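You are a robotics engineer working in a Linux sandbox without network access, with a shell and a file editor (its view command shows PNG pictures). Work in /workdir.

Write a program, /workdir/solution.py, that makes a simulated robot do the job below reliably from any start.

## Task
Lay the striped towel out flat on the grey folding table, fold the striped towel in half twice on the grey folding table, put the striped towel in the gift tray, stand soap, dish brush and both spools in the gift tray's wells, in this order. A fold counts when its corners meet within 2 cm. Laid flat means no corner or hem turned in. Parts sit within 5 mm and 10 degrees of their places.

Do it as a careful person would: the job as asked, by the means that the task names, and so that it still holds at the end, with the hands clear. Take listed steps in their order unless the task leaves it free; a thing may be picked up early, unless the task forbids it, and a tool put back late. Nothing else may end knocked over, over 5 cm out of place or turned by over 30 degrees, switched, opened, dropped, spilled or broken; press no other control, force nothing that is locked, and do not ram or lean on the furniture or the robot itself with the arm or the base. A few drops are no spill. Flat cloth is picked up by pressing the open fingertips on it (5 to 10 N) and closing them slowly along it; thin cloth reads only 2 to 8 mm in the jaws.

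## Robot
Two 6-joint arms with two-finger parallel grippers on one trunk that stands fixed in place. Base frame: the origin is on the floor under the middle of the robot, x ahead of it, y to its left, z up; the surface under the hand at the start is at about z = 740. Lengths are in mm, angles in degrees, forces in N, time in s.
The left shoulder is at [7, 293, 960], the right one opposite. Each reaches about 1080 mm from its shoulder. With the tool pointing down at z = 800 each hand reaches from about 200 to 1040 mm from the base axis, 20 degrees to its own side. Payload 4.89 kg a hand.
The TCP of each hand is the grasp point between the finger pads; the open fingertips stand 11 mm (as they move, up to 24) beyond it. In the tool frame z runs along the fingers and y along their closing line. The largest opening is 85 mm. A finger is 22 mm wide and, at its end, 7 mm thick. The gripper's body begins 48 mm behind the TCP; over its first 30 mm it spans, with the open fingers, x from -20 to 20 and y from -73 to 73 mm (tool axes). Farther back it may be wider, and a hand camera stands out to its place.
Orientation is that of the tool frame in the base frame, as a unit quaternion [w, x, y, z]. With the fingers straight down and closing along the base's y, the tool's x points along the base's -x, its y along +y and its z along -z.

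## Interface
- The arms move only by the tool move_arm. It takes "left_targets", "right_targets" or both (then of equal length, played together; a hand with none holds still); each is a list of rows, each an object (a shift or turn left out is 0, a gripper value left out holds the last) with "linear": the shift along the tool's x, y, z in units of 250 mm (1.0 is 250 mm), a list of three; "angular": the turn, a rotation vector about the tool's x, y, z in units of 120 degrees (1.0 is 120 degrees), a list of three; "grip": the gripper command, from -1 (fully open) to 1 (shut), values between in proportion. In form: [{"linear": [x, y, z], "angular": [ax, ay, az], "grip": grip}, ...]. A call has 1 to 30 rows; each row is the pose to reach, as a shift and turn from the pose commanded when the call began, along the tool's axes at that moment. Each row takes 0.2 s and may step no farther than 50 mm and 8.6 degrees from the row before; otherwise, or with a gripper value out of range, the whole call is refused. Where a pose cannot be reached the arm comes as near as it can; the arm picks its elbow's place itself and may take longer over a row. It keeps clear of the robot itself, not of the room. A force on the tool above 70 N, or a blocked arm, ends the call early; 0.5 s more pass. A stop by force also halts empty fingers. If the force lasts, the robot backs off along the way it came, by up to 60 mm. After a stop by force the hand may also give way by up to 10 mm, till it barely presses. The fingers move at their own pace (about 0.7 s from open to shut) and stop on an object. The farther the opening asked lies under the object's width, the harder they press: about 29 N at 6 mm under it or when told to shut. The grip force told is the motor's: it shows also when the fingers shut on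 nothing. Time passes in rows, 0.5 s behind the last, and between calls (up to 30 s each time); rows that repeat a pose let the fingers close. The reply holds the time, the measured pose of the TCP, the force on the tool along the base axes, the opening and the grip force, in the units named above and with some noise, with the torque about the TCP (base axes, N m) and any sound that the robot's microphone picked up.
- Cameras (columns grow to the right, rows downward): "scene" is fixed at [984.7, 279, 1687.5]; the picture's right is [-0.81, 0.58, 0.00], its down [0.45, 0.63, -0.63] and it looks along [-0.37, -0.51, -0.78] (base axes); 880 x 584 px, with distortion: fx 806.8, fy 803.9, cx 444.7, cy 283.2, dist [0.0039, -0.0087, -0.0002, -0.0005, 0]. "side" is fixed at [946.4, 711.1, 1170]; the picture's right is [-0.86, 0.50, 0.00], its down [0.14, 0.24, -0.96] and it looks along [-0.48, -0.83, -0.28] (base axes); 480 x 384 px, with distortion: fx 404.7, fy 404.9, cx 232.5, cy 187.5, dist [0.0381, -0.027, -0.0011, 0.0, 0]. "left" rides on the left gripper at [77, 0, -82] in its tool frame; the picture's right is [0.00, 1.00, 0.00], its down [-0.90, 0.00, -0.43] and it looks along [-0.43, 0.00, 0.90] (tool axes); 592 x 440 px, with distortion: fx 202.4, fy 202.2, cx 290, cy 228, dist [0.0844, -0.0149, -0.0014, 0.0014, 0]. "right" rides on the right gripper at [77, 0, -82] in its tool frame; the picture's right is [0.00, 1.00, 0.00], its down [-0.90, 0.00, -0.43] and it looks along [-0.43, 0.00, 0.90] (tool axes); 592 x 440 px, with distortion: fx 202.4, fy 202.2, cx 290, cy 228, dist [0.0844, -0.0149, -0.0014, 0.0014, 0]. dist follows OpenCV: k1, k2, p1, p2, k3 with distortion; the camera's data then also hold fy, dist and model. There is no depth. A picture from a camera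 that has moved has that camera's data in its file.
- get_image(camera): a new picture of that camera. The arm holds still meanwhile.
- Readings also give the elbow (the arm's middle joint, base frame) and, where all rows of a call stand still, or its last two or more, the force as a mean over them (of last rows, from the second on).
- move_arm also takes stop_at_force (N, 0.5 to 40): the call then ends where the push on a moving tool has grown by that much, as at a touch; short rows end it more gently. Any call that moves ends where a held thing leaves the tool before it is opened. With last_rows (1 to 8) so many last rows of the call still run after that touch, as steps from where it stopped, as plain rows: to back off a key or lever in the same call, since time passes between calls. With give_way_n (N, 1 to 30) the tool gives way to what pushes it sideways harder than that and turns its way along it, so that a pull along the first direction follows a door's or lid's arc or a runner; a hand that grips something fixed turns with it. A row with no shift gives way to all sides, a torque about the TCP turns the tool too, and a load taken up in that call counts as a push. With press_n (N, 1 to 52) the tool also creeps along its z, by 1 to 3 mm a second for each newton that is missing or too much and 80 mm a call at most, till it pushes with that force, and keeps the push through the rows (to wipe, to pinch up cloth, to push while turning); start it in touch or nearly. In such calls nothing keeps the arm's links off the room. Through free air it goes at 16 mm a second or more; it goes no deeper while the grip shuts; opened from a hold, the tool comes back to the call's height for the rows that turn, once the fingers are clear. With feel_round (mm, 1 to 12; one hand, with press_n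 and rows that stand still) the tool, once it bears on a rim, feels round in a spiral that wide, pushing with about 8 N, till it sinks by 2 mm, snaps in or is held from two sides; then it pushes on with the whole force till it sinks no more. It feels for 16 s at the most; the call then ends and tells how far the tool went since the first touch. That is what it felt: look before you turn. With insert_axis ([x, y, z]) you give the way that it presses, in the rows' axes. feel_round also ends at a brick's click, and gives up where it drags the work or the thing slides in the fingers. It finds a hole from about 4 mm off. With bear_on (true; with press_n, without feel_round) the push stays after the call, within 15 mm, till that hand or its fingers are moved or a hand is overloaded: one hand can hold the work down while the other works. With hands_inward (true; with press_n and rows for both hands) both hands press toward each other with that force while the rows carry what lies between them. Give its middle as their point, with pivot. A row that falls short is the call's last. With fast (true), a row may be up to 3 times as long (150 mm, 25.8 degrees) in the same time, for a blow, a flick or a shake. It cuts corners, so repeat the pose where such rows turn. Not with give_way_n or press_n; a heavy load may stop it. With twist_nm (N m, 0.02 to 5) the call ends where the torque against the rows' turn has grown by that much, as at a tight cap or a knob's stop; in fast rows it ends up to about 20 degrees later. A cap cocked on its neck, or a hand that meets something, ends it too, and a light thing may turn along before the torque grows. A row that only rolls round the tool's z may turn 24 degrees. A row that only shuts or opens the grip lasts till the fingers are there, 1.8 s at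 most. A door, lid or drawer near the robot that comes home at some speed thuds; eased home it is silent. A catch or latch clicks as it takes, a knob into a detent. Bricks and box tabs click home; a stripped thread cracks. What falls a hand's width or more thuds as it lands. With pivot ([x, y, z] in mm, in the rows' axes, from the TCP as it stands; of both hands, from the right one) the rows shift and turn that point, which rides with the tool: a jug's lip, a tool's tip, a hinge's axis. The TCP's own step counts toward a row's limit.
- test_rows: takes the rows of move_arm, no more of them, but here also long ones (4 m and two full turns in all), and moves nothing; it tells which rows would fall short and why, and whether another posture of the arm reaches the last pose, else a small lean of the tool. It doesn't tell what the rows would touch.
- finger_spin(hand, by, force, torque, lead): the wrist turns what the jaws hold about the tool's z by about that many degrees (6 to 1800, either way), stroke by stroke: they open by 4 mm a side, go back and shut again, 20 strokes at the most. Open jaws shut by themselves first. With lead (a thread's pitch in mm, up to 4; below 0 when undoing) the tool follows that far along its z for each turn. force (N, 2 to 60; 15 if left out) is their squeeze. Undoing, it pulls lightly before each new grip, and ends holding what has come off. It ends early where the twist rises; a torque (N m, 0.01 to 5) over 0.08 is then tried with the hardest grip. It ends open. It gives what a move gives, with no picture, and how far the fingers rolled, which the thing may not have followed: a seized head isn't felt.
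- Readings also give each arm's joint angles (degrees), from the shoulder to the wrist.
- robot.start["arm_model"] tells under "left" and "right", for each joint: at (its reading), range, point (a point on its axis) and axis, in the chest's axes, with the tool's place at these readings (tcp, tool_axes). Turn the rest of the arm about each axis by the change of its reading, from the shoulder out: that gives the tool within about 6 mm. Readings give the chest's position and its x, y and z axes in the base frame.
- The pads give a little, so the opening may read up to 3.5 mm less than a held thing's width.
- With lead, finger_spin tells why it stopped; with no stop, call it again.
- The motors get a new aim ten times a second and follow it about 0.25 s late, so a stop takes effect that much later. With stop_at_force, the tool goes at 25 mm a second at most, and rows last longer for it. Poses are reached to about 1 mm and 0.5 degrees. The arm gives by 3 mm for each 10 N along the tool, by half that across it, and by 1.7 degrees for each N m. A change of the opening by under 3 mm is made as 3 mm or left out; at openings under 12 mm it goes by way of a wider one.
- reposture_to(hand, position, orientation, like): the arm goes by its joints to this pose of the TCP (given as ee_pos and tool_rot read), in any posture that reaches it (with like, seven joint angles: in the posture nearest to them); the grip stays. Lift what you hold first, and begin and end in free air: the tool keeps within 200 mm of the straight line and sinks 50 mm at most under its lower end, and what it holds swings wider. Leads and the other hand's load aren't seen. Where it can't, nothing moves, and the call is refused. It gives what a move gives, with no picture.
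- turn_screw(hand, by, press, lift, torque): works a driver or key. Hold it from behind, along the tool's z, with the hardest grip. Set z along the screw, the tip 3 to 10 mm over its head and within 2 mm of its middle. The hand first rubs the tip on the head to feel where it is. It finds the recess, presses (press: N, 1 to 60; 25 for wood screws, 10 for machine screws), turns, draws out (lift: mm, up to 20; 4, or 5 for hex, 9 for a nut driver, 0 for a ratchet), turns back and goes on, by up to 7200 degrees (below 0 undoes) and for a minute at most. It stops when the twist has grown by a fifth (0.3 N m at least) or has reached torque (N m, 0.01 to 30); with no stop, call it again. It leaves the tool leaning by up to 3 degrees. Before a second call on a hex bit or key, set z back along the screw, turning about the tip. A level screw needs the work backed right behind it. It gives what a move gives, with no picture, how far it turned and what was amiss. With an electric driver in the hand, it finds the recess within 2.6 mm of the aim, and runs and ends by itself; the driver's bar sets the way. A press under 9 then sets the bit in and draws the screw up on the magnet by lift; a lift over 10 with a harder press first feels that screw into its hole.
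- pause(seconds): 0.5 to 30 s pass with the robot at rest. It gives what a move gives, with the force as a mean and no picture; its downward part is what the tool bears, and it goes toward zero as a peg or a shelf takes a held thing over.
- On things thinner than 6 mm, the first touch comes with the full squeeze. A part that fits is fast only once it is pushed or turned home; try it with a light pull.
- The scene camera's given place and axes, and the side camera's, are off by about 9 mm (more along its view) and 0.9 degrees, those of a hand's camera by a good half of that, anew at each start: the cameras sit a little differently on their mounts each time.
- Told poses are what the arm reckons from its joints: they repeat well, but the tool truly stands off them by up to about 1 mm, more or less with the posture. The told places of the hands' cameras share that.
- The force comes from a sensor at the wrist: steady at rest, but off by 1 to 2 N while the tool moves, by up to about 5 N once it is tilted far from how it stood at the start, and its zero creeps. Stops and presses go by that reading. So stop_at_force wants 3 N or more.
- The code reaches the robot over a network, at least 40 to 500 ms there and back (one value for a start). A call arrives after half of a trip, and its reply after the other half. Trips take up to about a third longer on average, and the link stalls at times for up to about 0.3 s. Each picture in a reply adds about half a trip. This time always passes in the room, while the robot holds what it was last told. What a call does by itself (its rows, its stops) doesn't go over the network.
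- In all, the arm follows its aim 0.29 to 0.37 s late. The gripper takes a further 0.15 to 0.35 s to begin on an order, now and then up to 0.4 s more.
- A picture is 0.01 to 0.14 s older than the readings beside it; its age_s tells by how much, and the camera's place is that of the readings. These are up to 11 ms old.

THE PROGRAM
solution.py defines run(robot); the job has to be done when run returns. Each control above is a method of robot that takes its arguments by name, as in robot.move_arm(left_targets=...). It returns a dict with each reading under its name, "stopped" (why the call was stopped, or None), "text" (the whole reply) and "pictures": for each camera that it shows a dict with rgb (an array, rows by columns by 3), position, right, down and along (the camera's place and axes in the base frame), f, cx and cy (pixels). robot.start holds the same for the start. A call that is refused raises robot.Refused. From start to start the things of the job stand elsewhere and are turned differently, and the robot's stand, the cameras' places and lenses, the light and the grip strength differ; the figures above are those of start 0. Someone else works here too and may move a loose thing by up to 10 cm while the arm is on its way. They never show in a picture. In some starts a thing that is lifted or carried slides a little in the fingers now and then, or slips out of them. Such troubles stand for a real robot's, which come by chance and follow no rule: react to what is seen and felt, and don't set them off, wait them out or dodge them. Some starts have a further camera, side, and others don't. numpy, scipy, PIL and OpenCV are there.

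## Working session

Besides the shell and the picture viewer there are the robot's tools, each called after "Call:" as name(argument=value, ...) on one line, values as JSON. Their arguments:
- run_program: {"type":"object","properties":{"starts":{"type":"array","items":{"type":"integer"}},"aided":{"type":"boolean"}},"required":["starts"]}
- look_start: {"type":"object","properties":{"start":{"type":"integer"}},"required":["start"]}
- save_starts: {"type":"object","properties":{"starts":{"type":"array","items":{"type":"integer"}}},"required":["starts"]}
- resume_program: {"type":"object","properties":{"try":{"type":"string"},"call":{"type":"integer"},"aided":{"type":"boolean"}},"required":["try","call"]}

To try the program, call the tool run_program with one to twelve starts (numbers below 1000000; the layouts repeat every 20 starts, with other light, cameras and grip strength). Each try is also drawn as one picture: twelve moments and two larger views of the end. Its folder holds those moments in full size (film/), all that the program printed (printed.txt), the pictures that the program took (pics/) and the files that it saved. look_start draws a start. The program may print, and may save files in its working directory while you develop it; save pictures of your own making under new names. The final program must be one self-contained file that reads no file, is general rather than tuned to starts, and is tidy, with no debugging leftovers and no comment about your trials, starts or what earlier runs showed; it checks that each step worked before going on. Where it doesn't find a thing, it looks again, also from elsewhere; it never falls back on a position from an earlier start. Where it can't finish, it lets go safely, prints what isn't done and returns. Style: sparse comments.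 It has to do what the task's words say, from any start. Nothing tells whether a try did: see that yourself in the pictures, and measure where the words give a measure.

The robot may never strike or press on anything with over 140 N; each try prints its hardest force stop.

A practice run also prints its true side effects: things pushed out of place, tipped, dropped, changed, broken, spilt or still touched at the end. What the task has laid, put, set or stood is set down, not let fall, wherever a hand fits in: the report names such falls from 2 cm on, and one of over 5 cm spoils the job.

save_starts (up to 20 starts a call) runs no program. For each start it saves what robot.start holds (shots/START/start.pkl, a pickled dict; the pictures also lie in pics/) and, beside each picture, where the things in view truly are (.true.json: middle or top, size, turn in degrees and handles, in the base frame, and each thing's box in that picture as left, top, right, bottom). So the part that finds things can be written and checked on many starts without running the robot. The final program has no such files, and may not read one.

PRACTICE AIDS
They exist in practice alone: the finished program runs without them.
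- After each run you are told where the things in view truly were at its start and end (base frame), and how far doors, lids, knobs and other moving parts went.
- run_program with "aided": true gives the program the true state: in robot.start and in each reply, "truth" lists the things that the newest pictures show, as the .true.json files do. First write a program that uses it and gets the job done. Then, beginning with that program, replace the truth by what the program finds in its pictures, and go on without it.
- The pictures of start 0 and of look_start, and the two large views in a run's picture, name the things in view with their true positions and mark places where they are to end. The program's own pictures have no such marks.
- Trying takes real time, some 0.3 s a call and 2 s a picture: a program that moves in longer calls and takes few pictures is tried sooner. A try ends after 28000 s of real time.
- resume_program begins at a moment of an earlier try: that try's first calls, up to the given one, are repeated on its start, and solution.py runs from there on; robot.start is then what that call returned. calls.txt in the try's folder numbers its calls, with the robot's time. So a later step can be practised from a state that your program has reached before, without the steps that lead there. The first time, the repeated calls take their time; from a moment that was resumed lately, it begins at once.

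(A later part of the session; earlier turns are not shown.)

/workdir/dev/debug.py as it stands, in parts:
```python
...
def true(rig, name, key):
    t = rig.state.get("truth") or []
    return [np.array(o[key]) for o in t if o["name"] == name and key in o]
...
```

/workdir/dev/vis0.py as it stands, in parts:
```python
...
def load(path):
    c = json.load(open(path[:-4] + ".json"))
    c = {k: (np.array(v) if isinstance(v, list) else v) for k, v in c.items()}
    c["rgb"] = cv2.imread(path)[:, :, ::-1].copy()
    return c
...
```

```bash
cd /workdir; cat src/30_camera.py src/40_tray.py src/50_towel.py
```

```text
class View:
    """A hand camera's picture, with the pose corrected by the estimated error of its mount."""

    def __init__(self, picture, hand, mounts, opening=85.0):
        self.picture, self.hand, self.mounts = picture, hand, mounts
        self.rgb = np.asarray(picture["rgb"])
        self.K = np.array([[picture["f"], 0, picture["cx"]], [0, picture["fy"], picture["cy"]], [0, 0, 1]], float)
        self.dist = np.array(picture["dist"], float)
        self.log = np.log(self.rgb.astype(np.float32) + 8)
        self.free = np.zeros(self.rgb.shape[:2], np.uint8)
        self.free[2:-2, 2:-2] = 1
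        inner, outer = 0.9 * opening - 22, 0.9 * opening + 62
        for s in (-1, 1):
            outline = [(inner, 0), (outer - 18, 0), (outer + 25, 55), (330, 130), (330, 230), (0, 230), (0, 95), (inner + 15, 95)]
            cv2.fillPoly(self.free, [np.int32([(picture["cx"] + s * u, picture["cy"] + 8 + v) for u, v in outline])], 0)

    @cached_property
    def chroma(self):
        """Red and blue against green, measured from the grey of the table."""
        values = self.log[..., ::2] - self.log[..., 1:2]
        some = values[self.free > 0][::23]
        grey = np.median(some[some[:, 0] - some[:, 1] < np.percentile(some[:, 0] - some[:, 1], 15) + 0.22], axis=0)
        return values - grey

    def pose(self, error=None):
        error = self.mounts[self.hand] if error is None else error
        axes = np.array([self.picture[k] for k in ("right", "down", "along")], float).T
        return np.array(self.picture["position"], float) + axes @ error[:3], axes @ Rotation.from_rotvec(np.radians(error[3:])).as_matrix()

    def project(self, points, error=None):
        position, axes = self.pose(error)
        d = (np.asarray(points, float) - position) @ axes
        x, y = (d[..., i] / np.maximum(d[..., 2], 1e-3) for i in (0, 1))
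        k1, k2, p1, p2, k3 = self.dist
        r2 = np.minimum(x * x + y * y, 4.5)
        s = 1 + r2 * (k1 + r2 * (k2 + r2 * k3))
        u, v = x * s + 2 * p1 * x * y + p2 * (r2 + 2 * x * x), y * s + p1 * (r2 + 2 * y * y) + 2 * p2 * x * y
        return np.stack([self.K[0, 2] + self.K[0, 0] * u, self.K[1, 2] + self.K[1, 1] * v], -1)

    def sample(self, image, points):
        uv = np.clip(self.project(points), -9, 9999).astype(np.float32)
        values = cv2.remap(image, uv[..., 0], uv[..., 1], cv2.INTER_LINEAR)
        return values, cv2.remap(self.free, uv[..., 0], uv[..., 1], cv2.INTER_NEAREST) > 0


class Grid:
    """A level raster over the table: rows run along x, columns along y."""

    def __init__(self, centre, half, step):
        self.step = step
        self.origin = np.asarray(centre[:2], float) - half
        self.shape = tuple((2 * np.broadcast_to(half, 2) / step).astype(int) + 1)

    def xy(self, cells):
        return self.origin + self.step * np.asarray(cells, float)

    def cell(self, xy):
        return (np.asarray(xy, float)[..., :2] - self.origin) / self.step

    def points(self, z):
        xy = self.xy(np.moveaxis(np.indices(self.shape), 0, -1))
        return np.dstack([xy, np.full(self.shape, z)])


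def find_edges(view, image, points, normals, reach):
    """Pixels near the given points where the image rises most steeply along the normals."""
    uv = view.project(points)
    way = view.project(points + normals) - uv
    offsets = np.linspace(-reach, reach, 33)
    offsets = np.r_[2 * offsets[0] - offsets[1], offsets, 2 * offsets[-1] - offsets[-2]]
    values, seen = view.sample(image, points[:, None] + offsets[:, None] * normals[:, None])
    slope = (values[:, 2:] - values[:, :-2]) / (offsets[2] - offsets[0])
    slope = ndimage.gaussian_filter1d(slope, 1.5, axis=1, mode="nearest")
    best = (slope * np.exp(-0.5 * (offsets[1:-1] / reach) ** 2)).argmax(1).clip(1, 31)
    before, peak, after = (slope[np.arange(len(best)), best + i] for i in (-1, 0, 1))
    shift = offsets[best + 1] + (offsets[1] - offsets[0]) * np.clip((before - after) / np.minimum(before - 2 * peak + after, -1e-9) / 2, -1, 1)
    along = view.project(points + np.cross(normals, Z)) - uv
    across = along[:, ::-1] * (1, -1) / (np.linalg.norm(along, axis=1)[:, None] + 1e-9)
    steep = peak / (np.abs((way * across).sum(1)) + 1e-9)
    valid = seen.all(1) & (best > 1) & (best < 31)
    return view.project(points + shift[:, None] * normals), across, np.where(valid, steep, 0), seen.all(1)


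class Tray:
    """The gift tray; in its own frame the wells lie along the +x side, the largest at +y."""

    PLATE, RIM, FLOOR = TABLE + 19, TABLE + 23, TABLE + 5
    BAY = vec(-33.7, 0), vec(86, 119)
    WELLS = [(vec(89, y), r) for y, r in ((85.6, 28), (15.7, 23.5), (-44.2, 17.5), (-96, 17.5))]

    def __init__(self, x, y, yaw):
        self.place, self.turn = vec(x, y, yaw), turn(Z, yaw)

    def world(self, points):
        return np.asarray(points, float) @ self.turn.T + at_height(self.place, 0)

    def local(self, points):
        return (np.asarray(points, float)[..., :2] - self.place[:2]) @ self.turn[:2, :2]

    def distance(self, points):
        return np.linalg.norm(np.maximum(np.abs(self.local(points)) - 126, 0), axis=-1)

    def well(self, index):
        return self.world(at_height(self.WELLS[index][0], self.PLATE))

    @classmethod
    def edges(cls):
        """Points on the upper edges of the wells and the bay, and the ways to their brighter side."""
        ring = np.array([at_height(heading(a), 0) for a in range(0, 360, 12)])
        points, normals = [at_height(c, cls.PLATE) + r * ring for c, r in cls.WELLS], [ring] * 4
        middle, half = (at_height(v, 0) for v in cls.BAY)
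        for normal, z in ((X, cls.PLATE), (-X, cls.RIM), (Y, cls.RIM), (-Y, cls.RIM)):
            points.append(middle + z * Z + half * (normal + np.linspace(-0.88, 0.88, 22)[:, None] * np.cross(normal, Z)))
            normals.append(np.tile(normal, (22, 1)))
        return np.vstack(points), np.vstack(normals)

    def refine(self, views, mounts=None, reaches=(16, 10, 6, 3, 2.5)):
        """The tray fitted to the views, and the share of its edges found; given `mounts`, these are fitted too."""
        points, normals = self.edges()
        images = [cv2.GaussianBlur(v.log.mean(2), (0, 0), 0.7) for v in views]
        x = np.concatenate([self.place] + [mounts[h] for h in HANDS if mounts])
        prior = 0.3 / np.tile([4, 4, 6, 0.5, 0.5, 0.5], 2)[:len(x) - 3]

        def misses(x):
            errors, world = dict(zip(HANDS, x[3:].reshape(-1, 6))), Tray(*x[:3]).world(points)
            return np.concatenate([x[3:] * prior] + [
                ((v.project(world, errors.get(v.hand)) - uv) * across).sum(1) * np.minimum(steep / 0.08, 1) * (steep > 0.02)
                for v, (uv, across, steep, _) in zip(views, found)])

        for reach in reaches:
            tray = Tray(*x[:3])
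            found = [find_edges(v, image, tray.world(points), normals @ tray.turn.T, reach) for v, image in zip(views, images)]
            x = least_squares(misses, x, loss="cauchy", f_scale=reach / 8, max_nfev=15, x_scale=([5, 5, 1] + [5, 5, 5, 1, 1, 1] * 2)[:len(x)]).x
            if mounts:
                mounts.update(zip(HANDS, x[3:].reshape(2, 6)))
        hits = (np.abs(misses(x)[len(prior):]) < 1) & (np.concatenate([f[2] for f in found]) > 0.02)
        return Tray(*x[:3]), hits.sum() / max(sum(f[3].sum() for f in found), 90)

    @classmethod
    def sight(cls, view):
        """Finds the tray in one view as a wooden square with the right edges."""
        grid = Grid(view.pose()[0] * (0, 1, 0) + 650 * X, vec(480, 620), 6)
        colour, seen = view.sample(view.log, grid.points(cls.PLATE))
        wood, seen = np.clip(colour[..., 0] - colour[..., 2], 0, 0.8) * seen, seen.astype(np.float32)
        cells, best = np.moveaxis(np.indices((71, 71)) - 35, 0, -1) * grid.step, (-1, None, 0)
        for yaw in range(-45, 45, 5):
            size = np.abs(cells @ turn(Z, yaw)[:2, :2]).max(2)
            kernels = [np.float32(k / k.sum()) for k in (size < 122, (size > 130) & (size < 150))]
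            (inner, shown), (outer, round_shown) = ([cv2.filter2D(m, -1, k, borderType=cv2.BORDER_CONSTANT) for m in (wood, seen)] for k in kernels)
            score = (inner / np.maximum(shown, 0.6) - outer / np.maximum(round_shown, 0.01)) * (round_shown > 0.4)
            if score.max() > best[0]:
                best = score.max(), grid.xy(np.unravel_index(score.argmax(), score.shape)), yaw
        return max((cls(*best[1], best[2] + k).refine([view]) for k in (0, 90, 180, -90)), key=lambda fit: fit[1])


LONG, WIDE = 392.0, 263.0
BANDS = [(0, 9)] + [(a + 63.4 * k, b + 63.4 * k) for k in range(4) for a, b in ((23, 32), (40.5, 44.5))] + [(254.5, 263)]


def stripes(v):
    """How blue the towel is at v mm from the hem that has the wide stripe next to it."""
    return sum(np.clip(0.5 + np.minimum(v - a, b - v) / 3, 0, 1) for a, b in BANDS)


def disc(radius):
    return cv2.getStructuringElement(cv2.MORPH_ELLIPSE, (2 * int(radius) + 1,) * 2)


class Corner:
    """A corner of the towel: `along` runs down its hem, `inward` across the stripes; `hem` tells the two hems apart."""

    def __init__(self, xy, along, inward, hem=None, score=0.0):
        self.xy, self.along, self.inward, self.hem, self.score = xy, along, inward, hem, score
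        self.whole = False

    def at(self, u, v):
        return self.xy + np.multiply.outer(u, self.along) + np.multiply.outer(v, self.inward)


class Cloth:
    """The towel as the views show it from above."""

    def __init__(self, views, centre, half, keep_out=None, step=1.5, level=TABLE + 2):
        self.grid = grid = Grid(centre, half, step)
        points = grid.points(level)
        colour, detail, best = np.zeros((*grid.shape, 3), np.float32), np.zeros(grid.shape), np.zeros(grid.shape)
        for view in views:
            values, seen = view.sample(view.log, points)
            seen = cv2.erode(np.uint8(seen), disc(7 / step)) > 0
            if seen.any():
                cool = values[seen][:, 2] - values[seen][:, 0]
                values -= np.median(values[seen][cool > np.percentile(cool, 75) - 0.25], axis=0)
                grey = values[..., :2].mean(2)
                fine = cv2.GaussianBlur(np.abs(cv2.GaussianBlur(grey, (0, 0), 0.9 / step) - cv2.GaussianBlur(grey, (0, 0), 2.2 / step)), (0, 0), 2 / step)
                nearness = seen / np.linalg.norm(points - view.pose()[0], axis=2)
                better = nearness > best
                colour[better], best[better] = values[better], nearness[better]
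                detail[better] = fine[better] / (np.percentile(fine[seen], 25) + 1e-3)
        self.seen, self.colour = best > 0, colour
        usable = self.seen if keep_out is None else self.seen & ~keep_out(points)
        tint = cv2.GaussianBlur(colour[..., 2] - colour[..., 0], (0, 0), 0.8 / step)
        ground = cv2.blur(cv2.morphologyEx(np.maximum(tint, -0.1), cv2.MORPH_OPEN, disc(12 / step)), (9, 9))
        blue = (tint - np.minimum(ground, 0.2)) * (colour[..., 2] > -1.3)
        full = np.clip(0.8 * cv2.dilate(blue, disc(15 / step)), 0.3, 0.9)
        blue = np.clip((blue - 0.06) / (full - 0.06), 0, 1) * usable
        lines = cv2.morphologyEx(np.uint8(blue > 0.55), cv2.MORPH_OPEN, np.ones((2, 2)))
        lines &= np.uint8(ndimage.binary_dilation(cv2.erode(lines, disc(14 / step)), iterations=int(30 / step)) == 0)
        labels, count = ndimage.label(cv2.dilate(lines, disc(30 / step)))
        near = labels == 1 + np.argmax(ndimage.sum(lines, labels, range(1, count + 1))) if count else labels > 0
        self.blue, self.lines = blue * near, lines * near
        outline = (detail > 3.5) & (cv2.dilate(np.uint8(near), disc(22 / step)) > 0) & usable
        body = ndimage.binary_fill_holes(cv2.morphologyEx(np.uint8(outline), cv2.MORPH_CLOSE, disc(6 / step)))
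        body = cv2.dilate(cv2.erode(np.uint8(body), disc(12 / step)), disc(6 / step))
        labels, _ = ndimage.label(body | cv2.morphologyEx(self.lines, cv2.MORPH_CLOSE, disc(9 / step)))
        self.mask = ndimage.binary_fill_holes(np.isin(labels, labels[self.lines > 0]))
        self.points = grid.xy(np.argwhere(self.mask))
        self.area = cv2.morphologyEx(np.uint8(self.mask), cv2.MORPH_CLOSE, disc(29 / step), borderValue=0).sum() * step ** 2
        rim = cv2.dilate(np.uint8(self.mask), disc(6 / step)) > 0
        self.whole = self.area > 4000 and self.seen[rim].all() and not (rim[[0, -1]].any() or rim[:, [0, -1]].any())

    def value(self, image, xy):
        return ndimage.map_coordinates(np.float32(image), np.moveaxis(self.grid.cell(xy), -1, 0), order=1)

    def corners(self):
        """Corners that lie open, best first, found by the pattern of stripe ends."""
        def pattern(u, v, hem):
            return np.clip(0.5 + u / 3, 0, 1) * stripes(WIDE - v if hem else v)

        def likeness(x, hem, flip):
            corner = Corner(x[:2], x[4] * heading(x[2]), x[5] * flip * heading(x[2] + 90 + x[3]), hem)
            return corner, self.value(smooth, corner.at(u, v)).ravel()

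        if not self.lines.any():
            return []
        rows, columns = (slice(max(i.min() - 12, 0), i.max() + 12, 2) for i in np.nonzero(self.lines))
        smooth = cv2.GaussianBlur(np.float32(self.blue), (0, 0), 1 / self.grid.step)
        coarse = cv2.GaussianBlur(smooth, (0, 0), 1.5 / self.grid.step)[rows, columns]
        cells = np.moveaxis(np.indices((49, 49)) - 24, 0, -1) * 2 * self.grid.step
        seeds = []
        for flip, angle in product((1, -1), range(0, 360, 10)):
            u, v = cells @ heading(angle), cells @ heading(angle + 90) * flip
            inside = np.float32((u > -14) & (u < 34) & (v > -14) & (v < 54))
            total, square = (cv2.filter2D(m, -1, inside, borderType=cv2.BORDER_CONSTANT) for m in (coarse, coarse ** 2))
            spread = np.sqrt(np.maximum(square - total ** 2 / inside.sum(), 0) + 3)
            for hem in (0, 1):
                kernel = pattern(u, v, hem) * inside
                kernel = np.float32(unit(kernel - kernel.sum() / inside.sum() * inside))
                score = cv2.filter2D(coarse, -1, kernel, borderType=cv2.BORDER_CONSTANT) / spread
                for i, j in np.argwhere((score == cv2.dilate(score, np.ones((9, 9)))) & (score > 0.5)):
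                    seeds.append((score[i, j], self.grid.xy((rows.start + 2 * i, columns.start + 2 * j)), angle, hem, flip))
        u, v = np.meshgrid(np.arange(-14, 34, 2.0), np.arange(-14, 54, 1.5))
        found, tried = [], []
        for _, xy, angle, hem, flip in sorted(seeds, key=lambda s: -s[0]):
            if len(tried) < 40 and not any(length(xy - t[0]) < 14 and abs(wrap(angle - t[1])) < 25 and t[2:] == (hem, flip) for t in tried):
                tried.append((xy, angle, hem, flip))
                wanted = pattern(u, v, hem).ravel()
                x = least_squares(lambda x: np.r_[likeness(np.r_[x[:4], 1, x[4]], hem, flip)[1] - wanted, x[3] / 15, (x[4] - 1) * 12],
                                  vec(*xy, angle, 0, 1), x_scale=(1, 1, 2, 2, 0.02), diff_step=None, max_nfev=12).x
                corner, seen = likeness(np.r_[x[:4], 1, x[4]], hem, flip)
                beyond = self.value(self.mask, corner.at(u, v)[(u < -7) | (v < -7)]).mean()
                corner.score = unit(seen - seen.mean()) @ unit(wanted - wanted.mean()) - abs(x[3]) / 300 - 0.08 * beyond
                corner.whole = corner.score > 0.88 and self.value(self.blue, corner.at(*np.mgrid[2:9, 2:7])).mean() > 0.7
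                corner.inward = unit(corner.inward)
                found.append(corner)
        found.sort(key=lambda c: -c.score)
        return [c for i, c in enumerate(found) if all(length(c.xy - d.xy) > 25 for d in found[:i])]

    def hem_end(self, corner):
        """Follows the hem from a corner; gives the place where it ends and how long it was."""
        p, angle, trail = corner.at(12, 4.5), bearing(corner.along), []
        side = np.sign(corner.along[0] * corner.inward[1] - corner.along[1] * corner.inward[0])
        ahead, turns = np.arange(4, 17, 3)[:, None], np.arange(-24, 25, 4)
        while len(trail) < (LONG - 12) / 6:
            fits = []
            for t in turns:
                line, across = p + ahead * heading(angle + t), heading(angle + t + 90)
                middle = np.mean([self.value(self.blue, line + k * across) for k in (-2, 0, 2)])
                fits.append((middle - 0.25 * self.value(self.blue, line + 10 * side * across).mean() - abs(t) / 250, t, middle))
            _, t, middle = max(fits)
            if middle < 0.35:
                break
            p, angle = p + 6 * heading(angle + t), angle + 0.6 * t
            trail.append(p)
        if len(trail) < 10:
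            return None, 0
        along = unit(trail[-10] - trail[-2])
        inward = side * vec(along[1], -along[0])
        return Corner(trail[-1] - 4.5 * inward - 6 * along, along, inward, corner.hem), 18 + 6 * len(trail)

    def tips(self):
        """The points of the outline that stick out, the sharpest first."""
        mask = np.float32(self.mask)
        around = disc(45 / self.grid.step).astype(np.float32)
        crowd = cv2.filter2D(mask, -1, around / around.sum(), borderType=cv2.BORDER_CONSTANT)
        edge = np.argwhere(self.mask & (cv2.erode(np.uint8(self.mask), disc(1)) == 0))
        xy, blue = self.grid.xy(edge), cv2.dilate(self.lines, disc(5 / self.grid.step))
        far = np.linalg.norm(xy - self.points.mean(0), axis=1)
        tips = []
        for i in np.argsort(crowd[tuple(edge.T)] - 0.25 * far / far.max() - 0.05 * blue[tuple(edge.T)]):
            if len(tips) < 6 and all(length(xy[i] - t) > 70 for t in tips):
                tips.append(xy[i])
        return tips

    def spot(self, tip, opening, way=None):
        """The place and closing line nearest the tip at which both fingertips come down on cloth."""
        near = self.points[np.linalg.norm(self.points - tip, axis=1) < 75][::3]
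        best = (np.inf, None, None)
        for angle in range(0, 180, 15) if len(near) else ():
            d, across = heading(angle), heading(angle + 90)
            pads = [np.mean([self.value(self.mask, near + s * (opening / 2 + 8) * d + k * across) for k in (-9, -4, 0, 4, 9)], axis=0) for s in (-1, 1)]
            cost = np.linalg.norm(near - tip, axis=1) + 60 * (1 - np.minimum(*pads)) + 1000 * (np.minimum(*pads) < 0.55)
            cost += 0 if way is None else 30 * (1 - abs(d @ way))
            if cost.min() < min(best[0], 1000):
                best = cost.min(), near[cost.argmin()], d if way is None or d @ way > 0 else -d
        return best[1:]

    def sheet(self):
        """Where the four corners belong, a hem's pair first, if the towel lies nearly open with its stripes along y."""
        if self.area < 0.86 * LONG * WIDE:
            return None
        pack = Pack(self)
        u = (pack.low[0] + pack.high[0]) / 2
        near, far = np.median([pack.extent(1, u + k) for k in (-120, -60, 0, 60, 120)], axis=0)
        if abs(pack.high[0] - pack.low[0] - LONG) < 40 and abs(far - near - WIDE) < 25 and abs(pack.along[0]) < 0.35:
            return pack.at(u + LONG / 2 * vec(-1, 1, 1, -1), (near + far) / 2 + WIDE / 2 * vec(1, 1, -1, -1))


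class Pack:
    """The folded towel, measured along its stripes (u, which grows with y) and across them (v, which grows with x)."""

    def __init__(self, cloth):
        def sharpness(angle):
            counts = np.bincount(np.int32(xy @ heading(angle - 90) + 2000))
            return (ndimage.gaussian_filter1d(np.float32(counts), 1.5) ** 2).sum()

        self.cloth, xy = cloth, cloth.grid.xy(np.argwhere(cloth.lines))
        angle = max(range(0, 180, 2), key=sharpness)
        angle = max(angle + np.arange(-2, 2, 0.25), key=sharpness)
        self.along, self.across = heading(angle), heading(angle - 90)
        self.uv = np.c_[xy @ self.along, xy @ self.across]
        self.low, self.high = np.percentile(self.uv, (0.3, 99.7), axis=0)

    def at(self, u, v):
        return np.multiply.outer(u, self.along) + np.multiply.outer(v, self.across)

    def extent(self, axis, at, half=12):
        """The outermost blue along an axis, in the strip at a place on the other axis."""
        strip = self.uv[np.abs(self.uv[:, 1 - axis] - at) < half, axis]
        return np.percentile(strip, (0.5, 99.5)) if len(strip) else vec(0, 0)

    def hem(self, u, reach, beyond=5):
        """Where the top layer's far hem lies in the strip at u, told by its stripes up to `reach` from it, and how well they fit."""
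        v = np.arange(self.high[1] - reach - 40, self.high[1] + beyond, 0.5)
        profile = self.cloth.value(self.cloth.blue, self.at(u + np.arange(-12, 13, 2.0)[:, None] + 0 * v, v)).mean(0)
        fits = []
        for hem, flip in product(self.high[1] + np.arange(-40, beyond, 0.5), (0, 1)):
            inside = (hem - v > 2) & (hem - v < reach)
            wanted, seen = stripes(np.abs(flip * WIDE - (hem - v[inside]))), profile[inside]
            fits.append((unit(seen - seen.mean()) @ unit(wanted - wanted.mean()), hem))
        return max(fits)[::-1]
```

```bash
cd /workdir; cat src/55_parts.py src/70_wells.py; cat dev/debug.py dev/e9.py dev/e13.py dev/build.sh dev/tl.sh
```

```text
class Kind:
    """A round part, as convex pieces (layer, rings of height and radius) from the foot up, and the colours of its two layers."""

    def __init__(self, name, radius, height, grip, colours, pieces):
        self.name, self.radius, self.height, self.grip, self.colours, self.pieces = name, radius, height, grip, np.array(colours), pieces


SOAP = Kind("soap", 26.5, 34, 17, [(-0.23, -0.31), (-0.02, -0.08)],
            [(0, [(0, 25), (3, 26.5), (30, 26.5), (34, 23.5)]), (1, [(34, 23)]), (0, [(34.1, 8.5)])])
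BRUSH = Kind("dish brush", 22, 63, 18, [(0.28, -0.27), (0.1, -0.28)],
             [(1, [(0, 21.5), (19, 20)]), (0, [(19, 21), (23, 22), (31, 22), (37, 13)]), (0, [(37, 12.5), (46, 12.5)]),
              (0, [(45, 12.5), (50, 17), (57, 17), (63, 8)])])
SPOOL = Kind("spool", 16, 50, 24, [(-0.48, 0.29), (0.16, -0.25)],
             [(1, [(0, 16), (3, 16)]), (0, [(3, 15.2), (47, 15.2)]), (1, [(47, 16), (50, 16)])])
KINDS = SOAP, BRUSH, SPOOL, SPOOL


class Part:
    RING = np.array([heading(a) for a in range(0, 360, 15)])

    def __init__(self, kind, middle, axis=Z):
        self.kind, self.middle, self.axis, self.score = kind, np.asarray(middle, float), unit(axis), 0.0
        self.foot = self.middle - kind.height / 2 * self.axis
        self.upright = self.axis[2] > 0.7

    def spheres(self):
        r, side = min(self.kind.radius, 12), self.RING[::3] @ self.frame()
        return np.array([(*(self.foot + z * self.axis + (self.kind.radius - r) * d), r)
                         for z in np.linspace(r - 2, self.kind.height - r + 2, 4) for d in side])

    def frame(self):
        first = unit(np.cross(self.axis, X if self.upright else Z))
        return np.array([first, np.cross(self.axis, first)])

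    def outlines(self, view):
        """The pieces' layers and points in the picture, the farthest first."""
        side = self.RING @ self.frame()
        pieces = self.kind.pieces[::1 if (view.pose()[0] - self.middle) @ self.axis > 0 else -1]
        return [(layer, view.project(np.vstack([self.foot + z * self.axis + r * side for z, r in rings]))) for layer, rings in pieces]

    def draw(self, view, low, size, blur):
        """How much of each pixel of a patch the two layers cover."""
        image = np.zeros((3 * size[1], 3 * size[0], 2), np.uint8)
        for layer, uv in self.outlines(view):
            cv2.fillConvexPoly(image, cv2.convexHull(np.int32(16 * (3 * (uv - low) + 1))), (255 * (1 - layer), 255 * layer), shift=4)
        return cv2.GaussianBlur(np.float32(cv2.resize(image, size, interpolation=cv2.INTER_AREA)) / 255, (0, 0), blur)

    def compare(self, view, blur):
        """A function that gives the colour errors of a part near this one, and the score of this one; None if it hardly shows."""
        uv = np.vstack([uv for _, uv in self.outlines(view)])
        if np.abs(uv).max() > 2000:
            return None
        margin = 4 + 2 * blur + np.ptp(uv, axis=0).min() / 12
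        low, high = np.int32(np.maximum(uv.min(0) - margin, 0)), np.int32(np.minimum(uv.max(0) + margin, view.free.shape[::-1]))
        if min(high - low) < 12 or max(high - low) > 330:
            return None
        size, window = tuple((high - low).tolist()), np.s_[low[1]:high[1], low[0]:high[0]]
        body = self.draw(view, low, size, 0.5).sum(2) > 0.5
        if (body * view.free[window]).sum() < 0.75 * max(body.sum(), 0.6 * cv2.contourArea(cv2.convexHull(np.float32(uv))), 60):
            return None
        used = (cv2.dilate(np.uint8(body), disc(margin)) * view.free[window]) > 0
        seen = cv2.GaussianBlur(view.chroma[window], (0, 0), blur * 0.7)[used]

        def explain(part):
            cover = np.c_[part.draw(view, low, size, np.hypot(0.7 * blur, 1))[used], np.ones(len(seen))]
            colours = np.linalg.solve(cover.T @ cover + np.diag([3, 3, 0]), cover.T @ seen)
            return seen - cover @ colours, colours[:2] + colours[2], cover[:, :2].sum(0) / body.sum()

        errors, colours, shares = explain(self)
        weight = 1 / np.sqrt(1 + (errors ** 2).sum(1, keepdims=True) / (4 * (errors ** 2).sum(1).mean()))
        off = np.linalg.norm(colours - self.kind.colours, axis=1) - 0.3 * np.linalg.norm(self.kind.colours, axis=1)
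        score = 1 - errors.var(0).sum() / seen.var(0).sum() - 5 * np.maximum(off, 0) @ shares
        return (lambda part: (weight * explain(part)[0]).ravel() / np.sqrt(len(seen) * seen.var(0).sum()) * len(seen) ** 0.25), score

    def fit(self, views, ways=(X, Y), blurs=(4, 4, 3, 2, 1.2, 1)):
        """The part shifted along the ways, and turned if it lies, so that it matches the views."""
        def changed(part, x):
            return Part(self.kind, part.middle + x[:len(ways)] @ ways, turn(Z, 2 * x[len(ways):].sum()) @ part.axis)

        part, steps = self, 0.6 * np.eye(len(ways) + (not self.upright))
        for blur in blurs:
            tests = [t for v in views for t in [part.compare(v, blur)] if t]
            if not tests:
                return part
            errors = [np.concatenate([t[0](changed(part, x)) for t in tests]) for x in (0 * steps[0], *steps, *-steps)]
            J = (np.array(errors[1:len(steps) + 1]) - errors[len(steps) + 1:]).T / 1.2
            part = changed(part, np.clip(-1.2 * np.linalg.solve(J.T @ J + 1e-5 * np.eye(len(steps)), J.T @ errors[0]), -7, 7))
        scores = [t[1] for v in views for t in [part.compare(v, 1.5)] if t]
        part.score = np.mean(sorted(scores)[(len(scores) - 1) // 2:]) if scores else 0
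        return part


def hints(kind, views, grid):
    """Places where a patch of about the kind's size stands out in one of its colours, the clearest first."""
    found = []
    for colour, height, out in ((kind.colours[0], 0.6, 0.9 - 0.5 * (kind is BRUSH)), (kind.colours[int(kind is SPOOL)], 1, 0)):
        best, points = np.zeros(grid.shape, np.float32), grid.points(TABLE + height * kind.height)
        for view in views:
            toward = (view.pose()[0] - points) * (1, 1, 0)
            values, seen = view.sample(view.chroma, points + out * kind.radius * toward / np.maximum(np.linalg.norm(toward, axis=2, keepdims=True), 60))
            likeness = np.float32(np.clip(1 - np.linalg.norm(values - colour, axis=2) / length(colour), 0, 1) * seen)
            inner, outer = (cv2.GaussianBlur(likeness, (0, 0), k * kind.radius / grid.step) for k in (0.6, 1.5))
            best = np.maximum(best, inner - outer)
        found += [(best[i, j], grid.xy((i, j))) for i, j in np.argwhere((best == cv2.dilate(best, disc(20 / grid.step))) & (best > 0.07))]
    return [xy for _, xy in sorted(found, key=lambda f: -f[0])]


def find_parts(kind, count, views, tray, known):
    """Up to `count` parts of a kind that stand or lie outside the wells."""
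    grid, found = Grid(tray.place[:2] + (110, -90), vec(400, 290), 3), []
    for axes in ([Z], [at_height(heading(a), 0) for a in range(0, 360, 30)]):
        for xy in hints(kind, views, grid)[:14] if len(found) < count else ():
            if all(length(xy - p.middle[:2]) > p.kind.radius + 8 for p in found + known) and len(found) < count:
                on_tray = tray.distance(xy) == 0
                guesses = [Part(kind, at_height(xy, TABLE + 15 * on_tray + (kind.height / 2 if a[2] else kind.radius)), a).fit(views, blurs=()) for a in axes]
                part = max(guesses, key=lambda p: p.score)
                part = part.fit(views, (X, Y, Z)[:2 + on_tray]) if part.score > -0.1 else part
                if part.score > 0.68 and all(length(part.middle - p.middle) > 28 for p in found + known):
                    found.append(part)
    return found
def grip_pose(kind, foot, yaw, lean, opening=np.nan):
    """The hand's pose on a part that stands at `foot`; the wrist leans toward its camera, so the pads stay upright."""
    hand = pose(foot + (kind.grip + 8 + 0.16 * abs(lean)) * Z, yaw, lean * heading(yaw + 180), opening)
    return moved(hand, (8 - tip_reach(2 * kind.radius)) * axes_of(hand)[:, 2], opening)


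class Wells:
    """Stands the parts in the tray's wells with the right hand."""

    def __init__(self, job):
        self.job, self.rig = job, job.rig

    def survey(self, round):
        """Gives the part in each well, or None, and the loose parts."""
        rig, job, views = self.rig, self.job, []
        places = [(-110, -180), (30, -30), (170, -190), (310, -50)] if round % 2 == 0 else [(330, -200), (190, -20), (50, -190), (-130, -60)]
        for xy in places[::1 if rig.at("right")[0] < job.tray.place[0] + 50 else -1]:
            options = [("right", 330 - 40 * (round % 2), -25 * (round % 3), lean) for lean in ((0, 0), (0, 12), (-15, 12), (-28, 20))]
            views.append(rig.look_at(job.tray.world(at_height(xy, TABLE)), options))
        views = [v for v in views if v]
        job.find_tray(views)
        seated = [self.seated(i, views) for i in range(4)]
        loose = []
        for kind in dict.fromkeys(KINDS):
            missing = sum(k is kind and not p for k, p in zip(KINDS, seated))
            loose += find_parts(kind, missing, views, job.tray, [p for p in seated if p] + loose)
        return seated, loose

    def seated(self, index, views):
        kind = KINDS[index]
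        place = at_height(self.job.tray.well(index), Tray.FLOOR + kind.height / 2)
        part = Part(kind, place).fit(views, (X, Y, Z), (2, 1.5, 1))
        self.job.note("well %d %s %.2f" % (index, part.middle - place, part.score))
        return part if index in self.filled else None

    def obstacles(self, others):
        """Spheres round the other parts, and round the tray with the towel in it."""
        xy = np.mgrid[-112:113:16, -112:113:16].reshape(2, -1).T
        top = np.where((np.abs(xy - Tray.BAY[0]) < Tray.BAY[1] - 12).all(1), TABLE + 36, Tray.RIM - 3 * (xy[:, 0] > 50))
        return np.vstack([p.spheres() for p in others] or [np.zeros((1, 4))]), np.c_[self.job.tray.world(np.c_[xy, top - 13]), np.full(len(xy), 13)]

    def grasps(self, part):
        """Ways to take a part, the best first: the pose on it, and the yaw and lean that the hand has with the part upright."""
        kind, wide = part.kind, 2 * part.kind.radius + 16
        if part.upright:
            ways = sorted(product(range(-180, 91, 30), (0, 10, 20, 30, 40, -15, -30)), key=lambda w: abs(w[0] + 90) / 6 + abs(w[1]) + 15 * (w[1] < 0))
            return [(grip_pose(kind, part.foot, yaw, lean, wide), yaw, lean) for yaw, lean in ways]
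        ways = []
        for lean, end, spin in product((40, 50, 30), (1, -1)[:1 + (kind is SPOOL)], (0, -360, 360)):
            yaw = bearing(end * part.axis) + spin
            hand = pose(part.middle + end * (kind.grip + 8 + 0.16 * lean - kind.height / 2) * part.axis, yaw, (90 - lean) * heading(yaw))
            if abs(yaw + 45) < 200:
                ways.append((moved(hand, (8 - tip_reach(2 * kind.radius)) * axes_of(hand)[:, 2], wide), yaw, lean))
        return ways

    def route(self, part, well, yaw, lean, before, parts, tray):
        """The poses from over the part's place to over the well, as low as there is room."""
        rig, kind, frame = self.rig, part.kind, self.job.tray
        ends = [end for end in (-90, -60, -120, -30, -150, 0, 90)
                if rig.clearance({"right": grip_pose(kind, at_height(well, Tray.FLOOR), end, lean, 2 * kind.radius + 10)}, things=parts, skip=1) > 10]
        beside, corner = vec(185, frame.local(well)[1]), vec(170, -175)
        for height, vias, end in product((34, 48, 82), ([], [beside], [corner, beside], [(-170, -170), corner, beside]), ends[:2]):
            feet = [at_height(p, max(TABLE + height, part.foot[2] + 8)) for p in (part.middle, *(frame.world((*v, 0)) for v in vias), well)]
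            passed = np.vstack([np.linspace(a, b, 2 + int(length(b - a) / 15)) for a, b in zip(feet, feet[1:])])
            body = Part(kind, kind.height / 2 * Z).spheres()
            if gap((body + np.pad(passed, ((0, 0), (0, 1)))[:, None]).reshape(-1, 4), np.vstack([parts, tray])) > 3:
                poses = [grip_pose(kind, foot, a, lean) for foot, a in zip(feet, np.linspace(yaw, end, len(feet)))]
                if rig.clearance(*before, *({"right": p} for p in poses), things=parts, skip=1, enough=6) > 6:
                    return poses

    def plan(self, part, well, others):
        """The poses over the part and on it, the way to the well and the hand's lean."""
        parts, tray = self.obstacles(others)
        things = np.vstack([parts, tray]) if self.job.tray.distance(part.middle) else parts
        for need in (12, 5):
            for grasp, yaw, lean in self.grasps(part):
                above = moved(grasp, -75 * axes_of(grasp)[:, 2], grasp[6])
                if self.rig.clearance({"right": grasp}, {"right": above}, things=things, skip=1, enough=need) > need:
                    rise = [] if part.upright else [moved(grasp, 45 * Z)]
                    poses = self.route(part, well, yaw, lean, [{"right": p} for p in (grasp, *rise)], parts, tray)
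                    if poses:
                        return above, grasp, rise + poses, lean

    def carry(self, part, index, others):
        """Takes a part to its well; says whether it went down to the well's floor."""
        rig, job, kind = self.rig, self.job, part.kind
        for attempt in range(3):
            plan = self.plan(part, job.tray.well(index), others)
            if not plan:
                return False
            above, grasp, route, lean = plan
            rig.travel(TABLE + 115, right=above)
            view = rig.look("right")
            seen = part.fit([view])
            job.note("close %s %.2f y%d l%d" % (seen.middle - part.middle, seen.score, grasp[3], lean), part=seen)
            if seen.score < 0.6:
                return False
            shift, part = seen.middle - part.middle, seen
            if length(shift) < 5:
                break
        above, grasp, route[0] = (moved(p, shift, p[6]) for p in (above, grasp, route[0]))
        rig.must({"right": above}, {"right": moved(above, (grasp - above)[:3] * 0.15)})
        if rig.move({"right": grasp}, pace=10, stop_at_force=6):
            rig.move({"right": above})
            return False
        rig.grip(right=2 * kind.radius - 12)
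        job.note("gripped %.1f" % rig.width("right"), part=part)
        done = abs(rig.width("right") - 2 * kind.radius + 2) < 4 and self.deliver(kind, index, route, lean)
        self.release(kind)
        return done

    def deliver(self, kind, index, route, lean):
        rig, job = self.rig, self.job
        if rig.move({"right": route[0]}, pace=12):
            return False
        rig.look("right")
        if rig.move(*({"right": p} for p in route[1:]), pace=20, hold=1):
            return False
        tray, fit = job.tray.refine([rig.look("right")], reaches=(6, 4, 2.5, 2))
        job.note("hover %s %.2f" % (tray.place - job.tray.place, fit), kind=kind, foot=rig.at("right") - grip_pose(kind, 0 * Z, route[-1][3], lean)[:3])
        if fit > 0.35 and length(tray.place - job.tray.place) < 8:
            job.tray = tray
        seat = grip_pose(kind, at_height(job.tray.well(index), Tray.FLOOR), route[-1][3], lean)
        seat[:2] += job.test_error()
        rig.must({"right": moved(seat, (Tray.PLATE + 9 - Tray.FLOOR) * Z)}, pace=10, hold=1)
        rig.move({"right": moved(seat, -3 * Z)}, pace=3, stop_at_force=4)
        job.note("down %s" % (rig.at("right") - seat[:3]))
        if rig.at("right")[2] > seat[2] + 4:
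            rig.move({"right": moved(rig.aim["right"])}, hold=2, press_n=8, feel_round=5, insert_axis=(-rig.axes("right")[2]).tolist())
            job.note("felt %s %s" % (rig.at("right") - seat[:3], rig.state["text"].split("chest axes")[1][60:400]))
        return rig.at("right")[2] < seat[2] + 4

    def release(self, kind):
        """Lowers a part that is still held until it stands, then opens and lifts the hand."""
        rig = self.rig
        if rig.width("right") > 2 * kind.radius - 7 and rig.force("right")[2] < 2:
            rig.move({"right": moved(rig.aim["right"], (TABLE + 28 - rig.aim["right"][2]) * Z)}, pace=4, stop_at_force=4)
        rig.grip(right=2 * kind.radius + 10)
        rig.move({"right": moved(rig.aim["right"], 25 * Z)}, {"right": moved(rig.aim["right"], 80 * Z)}, pace=15)

    def fill(self):
        self.filled = set()
        for round in range(16):
            seated, loose = self.survey(round)
            self.job.note("survey %s" % [(p.kind.name, p.middle.round().tolist(), round_(p.score)) for p in loose])
            if all(seated):
                return
            index = next(i for i in (0, 1, 3, 2) if not seated[i])
            for part in sorted((p for p in loose if p.kind is KINDS[index]), key=lambda p: -p.middle[0])[round % 2:][:1] or [p for p in loose if p.kind is KINDS[index]]:
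                if self.carry(part, index, [p for p in seated + loose if p and p is not part]):
                    self.filled.add(index)
        raise Trouble("not all parts stand in their wells")

# ---- dev only
import time, os, pickle, json
np.set_printoptions(suppress=True, precision=1, linewidth=200)
_logf = open("log.txt", "a", buffering=1)
def log(*a): print(*a, file=_logf)
def say(*a): print(*a); log(*a)
_move = Rig.move
def _logged(s, *legs, **kw):
    t = time.time(); r = _move(s, *legs, **kw)
    hs = [h for h in HANDS if any(h in l for l in legs)]
    log("  [%.1f|%.1fs]" % (s.state["clock"], time.time() - t), kw, r, *["%s p%s y%.0f l%s f%s w%.1f" % (h[0], s.at(h), s.aim[h][3], s.aim[h][4:6].round(), s.force(h), s.width(h)) for h in hs])
    if r == "fell short": log("SHORT", s.state["text"][:100], s.state["text"].split("chest axes")[1][60:500])
    return r
Rig.move = _logged
_look = Rig.look
VIEWS = []
def _looked(s, hand):
    v = _look(s, hand); VIEWS.append(v)
    v.index = len(VIEWS) - 1
    log("  look", hand, v.index, "w%.0f" % s.width(hand))
    with open("view%03d.pkl" % v.index, "wb") as f:
        p = dict(v.picture); p["rgb"] = cv2.imencode(".png", np.ascontiguousarray(p["rgb"]), [cv2.IMWRITE_PNG_COMPRESSION, 1])[1]
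        pickle.dump((p, hand, {h: m.copy() for h, m in s.mounts.items()}, s.width(hand), s.state.get("truth"), s.state["clock"]), f)
    return v
Rig.look = _looked
def true(rig, name, key):
    t = rig.state.get("truth") or []
    return [np.array(o[key]) for o in t if o["name"] == name and key in o]
def tw(rig, tag="", loud=False):
    if not true(rig, "striped towel", "own_corners"): return None
    C = true(rig, "striped towel", "own_corners")[0]
    d = np.linalg.norm(C[:, None] - C, axis=2)
    (say if loud else log)("TOWEL", tag, C.astype(int).tolist(), "open", true(rig, "striped towel", "lies_open")[0].item(), "top", true(rig, "striped towel", "top_z")[0], "sides", d[[0, 1, 2, 3], [1, 2, 3, 0]].round(), "diag", d[[0, 1], [2, 3]].round())
    return C
def layout():
    return int(os.getcwd().split("start")[-1]) % 20
def known(name, key):
    return [np.array(t[key]) for t in json.load(open(f"/workdir/shots/{layout()}/pics/000_scene.true.json"))["things"] if t["name"] == name and key in t]
def variant(n):
    k = 0
    while True:
        try:
            os.close(os.open("/workdir/dev/var/%d" % k, os.O_CREAT | os.O_EXCL)); say("VARIANT", k % n); return k % n
        except FileExistsError: k += 1
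def bgr(im): return np.ascontiguousarray(im[:, :, ::-1])
def px(g, xy): return tuple(np.round(g.cell(xy))[::-1].astype(int).tolist())
NOTES = [0]
NAMES = {'soap': 'round soap', 'dish brush': 'dish brush', 'spool': 'yarn spool'}
def round_(x): return round(float(x), 2)
def _note(s, tag, cloth=None, corners=None, part=None, kind=None, foot=None):
    if getattr(s, "parts_mode", False):
        if foot is not None: part = Part(kind, foot + kind.height / 2 * Z)
        extra = ""
        if part is not None:
            T = [o for o in s.rig.state.get("truth") or [] if o["name"] == NAMES[part.kind.name]]
            if T: o = min(T, key=lambda o: length(o["centre"] - part.middle)); extra = "true-est %s tilt %s" % (o["centre"] - part.middle, o.get("tilt"))
        return log("NOTE %.0f" % s.rig.state["clock"], tag, extra)
    C = tw(s.rig, "%.0fs " % s.rig.state["clock"] + tag)
    if C is None: log("NOTE", s.rig.state["clock"], tag)
    if cloth is not None:
        log("   corners", [(c.xy.round().tolist(), c.hem, round(c.score, 2)) for c in (corners or [])[:6]])
        im = drawcloth(cloth.views, cloth, C, corners, 0.8)
        g = cloth.grid; m = (cloth.points.min(0) + cloth.points.max(0)) / 2
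        i, j = np.clip(g.cell(m).astype(int) - (130, 180), 0, np.maximum(np.array(g.shape) - (260, 360), 0))
        im = im[i:i + 260, j:j + 360].copy(); cv2.putText(im, tag, (4, 250), 0, 0.5, (0, 0, 0), 1, cv2.LINE_AA)
        cv2.imwrite("note%03d.png" % NOTES[0], im); NOTES[0] += 1
Job.note = _note
def drawcloth(v,c,C=None,corners=None,minscore=0.6):
    g=c.grid; vs=v if isinstance(v,list) else [v]
    im=np.zeros((*g.shape,3),np.uint8); best=np.zeros(g.shape); P=g.points(742)
    for v in vs:
        t,s=v.sample(v.rgb,P); near=s/np.linalg.norm(P-v.pose()[0],axis=2); im[near>best]=t[near>best]; best=np.maximum(best,near)
    im=bgr(im)
    cs,_=cv2.findContours(np.uint8(c.mask),cv2.RETR_LIST,cv2.CHAIN_APPROX_NONE); cv2.drawContours(im,cs,-1,(0,255,0),1)
    if C is not None:
        for k,p in enumerate(C): cv2.circle(im,px(g,p),4,(0,0,255),1); cv2.putText(im,str(k),tuple(np.add(px(g,p),(5,-3)).tolist()),0,0.35,(0,0,255))
    for k in corners or []:
        if k.score>minscore:
            col=(255,0,255) if k.hem else (0,140,255)
            cv2.line(im,px(g,k.xy),px(g,k.at(34,0)),col,2); cv2.line(im,px(g,k.xy),px(g,k.at(0,54)),col,1)
            cv2.putText(im,'%.0f'%(k.score*100),px(g,k.at(-22,-22)),0,0.45,(0,0,0),1,cv2.LINE_AA)
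    return im
def mism(rig, tag):
    C = tw(rig, tag)
    if C is not None: say("%.0f" % rig.state["clock"], tag, "01", (C[0] - C[1])[:2], "32", (C[3] - C[2])[:2], "03", (C[0] - C[3])[:2], "12", (C[1] - C[2])[:2], "top", true(rig, "striped towel", "top_z")[0])
    return C
def resumed(robot, run):
    job = Job(robot); rig = job.rig
    place, mounts, rig.wall, job.edge, job.middle, _ = pickle.load(open(f"/workdir/runs/{run}_start{os.getcwd().split('start')[-1]}/job.pkl", "rb"))
    job.tray = Tray(*place); rig.back = job.edge + 690; rig.mounts.update(mounts)
    return job, rig
def quad(rig, tag):
    C = tw(rig, tag); say(tag, (C - np.r_[C[:, :2].mean(0), C[:, 2].min()]).round().astype(int).tolist().__repr__().replace(" ", ""), "max %.0f" % np.linalg.norm(C[:, None] - C, axis=2).max(), "top %.0f" % true(rig, "striped towel", "top_z")[0], "w", *[round(rig.width(h), 1) for h in HANDS])
    return C
def moved_all(leg, by): return {h: moved(p, by) for h, p in leg.items()}
Job.test_error = lambda s: 0
def packlog(job, pack, tag, reach):
    C = tw(job.rig, tag); U = np.c_[C[:, :2] @ pack.along - pack.high[0], C[:, :2] @ pack.across - pack.high[1], C[:, 2] - 740]
    say(tag, "size", pack.high - pack.low, "ang %.0f" % bearing(pack.along), "true", U.round().astype(int).tolist().__repr__().replace(" ", ""),
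        "hem", *["%.1f/%.2f" % (pack.hem(u, reach)[0] - pack.high[1], pack.hem(u, reach)[1]) for u in (pack.high[0] - 22, pack.low[0] + 25)], "max %.0f" % np.linalg.norm(C[:, None] - C, axis=2).max())
def run(robot):
    job = Job(robot); rig = job.rig
    job.survey_room()
    with open("job.pkl", "wb") as f: pickle.dump((job.tray.place, rig.mounts, rig.wall, job.edge, job.middle, rig.aim), f)
    try:
        ring = job.flatten(); C = tw(rig, "FLAT"); say("FLAT %.0f" % rig.state["clock"])
        a, b = ring[:2].mean(0), ring[2:].mean(0); d = unit(b - a)
        ok = job.fold([a + 15 * d, b - 15 * d], d, vec(0, -1), job.middle, LONG / 2, 38, 8)
        job.put_down()
        pack = job.see_pack(TABLE + 5); packlog(job, pack, "F1", 255)
        if not ok or abs(pack.high[0] - pack.low[0] - 195) > 25: return
        job.close_ups([pack.at(pack.high[0], v) for v in (pack.low[1], pack.high[1])], TABLE + 4)
        places = [pack.at(u, pack.hem(u, 255)[0] - 124.6) for u in (pack.high[0] - 22, pack.high[0] - 170)]
        ok = job.fold(places, pack.along, vec(-1, 0), vec(max(job.middle[0], 600), job.middle[1]), WIDE / 2 + 7, 66, 12)
        job.put_down()
        pack = job.see_pack(TABLE + 10); packlog(job, pack, "F2", 112)
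        if not ok: return
        job.close_ups([pack.at(u, v) for u in (pack.low[0], pack.high[0]) for v in (pack.high[1] - 128, pack.high[1])], TABLE + 7)
        ok = job.stow(pack, pack.hem((pack.high[0] + pack.low[0]) / 2, 112)[0]); job.put_down()
        bay = job.tray.world(vec(*Tray.BAY[0], 0))[:2]
        pack = job.see_pack(TABLE + 15, bay); packlog(job, pack, "TRAY", 112)
        job.close_ups([pack.at(u, pack.high[1]) for u in (pack.low[0], pack.high[0])], TABLE + 12)
    except Trouble as e: say(e)
def run(robot):
    job = Job(robot); rig = job.rig; job.parts_mode = True
    rng = np.random.default_rng(layout()); n = [0]
    def err():
        n[0] += 1
        e = 3 * heading(rng.uniform(0, 360)) if (n[0] + layout()) % 4 == 0 else np.zeros(2)
        log("NOTE inject", e); return e
    job.test_error = err
    try:
        job.survey_room()
        rig.travel(left=rig.HOME["left"])
        w = Wells(job); sv = w.survey
        def survey(r):
            if r > 6: raise Trouble("enough")
            return sv(r)
        w.survey = survey
        w.fill()
    except Trouble as e: say(e)
#!/bin/sh
cd /workdir; cat src/*.py dev/debug.py "$@" > solution.py; python3 -m py_compile solution.py && wc -l solution.py
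grep -h "TOWEL\|NOTE" /workdir/runs/$1/log.txt | sed 's/  */ /g; s/TOWEL //; s/, /,/g; s/ sides.*//' | cut -c1-170
```

```bash
cd /workdir; python3 -c "
import json
d=json.load(open('shots/0/pics/000_scene.true.json'))
print({k:v for k,v in d.items() if k!='things'})
for t in d['things']: print(t)
"; ls runs | tail -5; cat runs/042_start*/printed.txt | head -30; ls dev
```

```text
{'time_s': 0.0}
{'name': 'striped towel', 'centre': [558.0, -14.0, 760.0], 'corners': [[452.0, -63.0, 741.0], [518.0, -115.0, 761.0], [636.0, 9.0, 778.0], [548.0, 107.0, 753.0]], 'top_z': 803.0, 'own_corners': [[542.0, 93.0, 741.0], [626.0, -5.0, 741.0], [462.0, -39.0, 741.0], [627.0, 32.0, 744.0]], 'lies_open': 0.19, 'box': [545, 368, 662, 516]}
{'name': 'grey folding table', 'top': [688.0, 53.0, 740.0], 'size': [1370.0, 700.0], 'yaw': -90.0}
{'name': 'gift tray', 'top': [508.0, -312.0, 745.0], 'size': [234.0, 168.0], 'yaw': -90.0}
{'name': 'round soap', 'centre': [530.0, -500.0, 757.0], 'size': [53.0, 53.0, 34.0], 'yaw': -119.0, 'tilt': 0, 'foot_top_z': [740.0, 774.0], 'box': [375, 187, 409, 224]}
{'name': 'dish brush', 'centre': [845.0, -483.0, 771.0], 'size': [44.0, 44.0, 63.0], 'yaw': 74.0, 'tilt': 0, 'foot_top_z': [740.0, 803.0], 'box': [198, 279, 235, 325]}
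{'name': 'yarn spool', 'centre': [667.0, -540.0, 765.0], 'size': [32.0, 32.0, 50.0], 'yaw': -45.0, 'tilt': 0, 'foot_top_z': [740.0, 790.0], 'box': [291, 206, 316, 243]}
{'name': 'yarn spool', 'centre': [865.0, -356.0, 765.0], 'size': [32.0, 32.0, 50.0], 'yaw': -21.0, 'tilt': 0, 'foot_top_z': [740.0, 790.0], 'box': [228, 350, 260, 390]}
{'name': 'gift tray', 'centre': [542.0, -312.0, 752.0], 'size': [250.0, 252.0, 24.0], 'yaw': -90.0, 'tilt': 0, 'foot_top_z': [740.0, 764.0], 'box': [339, 195, 566, 392]}
042_start32
042_start36
042_start37
042_start38
042_start39
enough
build.sh
cal015.pkl
cal016.pkl
close019.pkl
core0.py
debug.py
dry.py
e1.py
e10.py
e11.py
e12.py
e13.py
e2.py
e3.py
e4.py
e5.py
e6.py
e7.py
e8.py
e9.py
f2.py
f3.py
fake.py
folds.py
kin.py
lays.py
lib.py
mont.py
notes.py
p1.py
p2.py
p3.py
p4.py
p5.py
stack.py
t1.py
t10.py
t11.py
t12.py
t13.py
t14.py
t15.py
t15b.py
t16.py
t17.py
t18.py
t19.py
t2.py
t3.py
t4.py
t5.py
t6.py
t7.py
t8.py
t9.py
tl.sh
var
vis0.py
```

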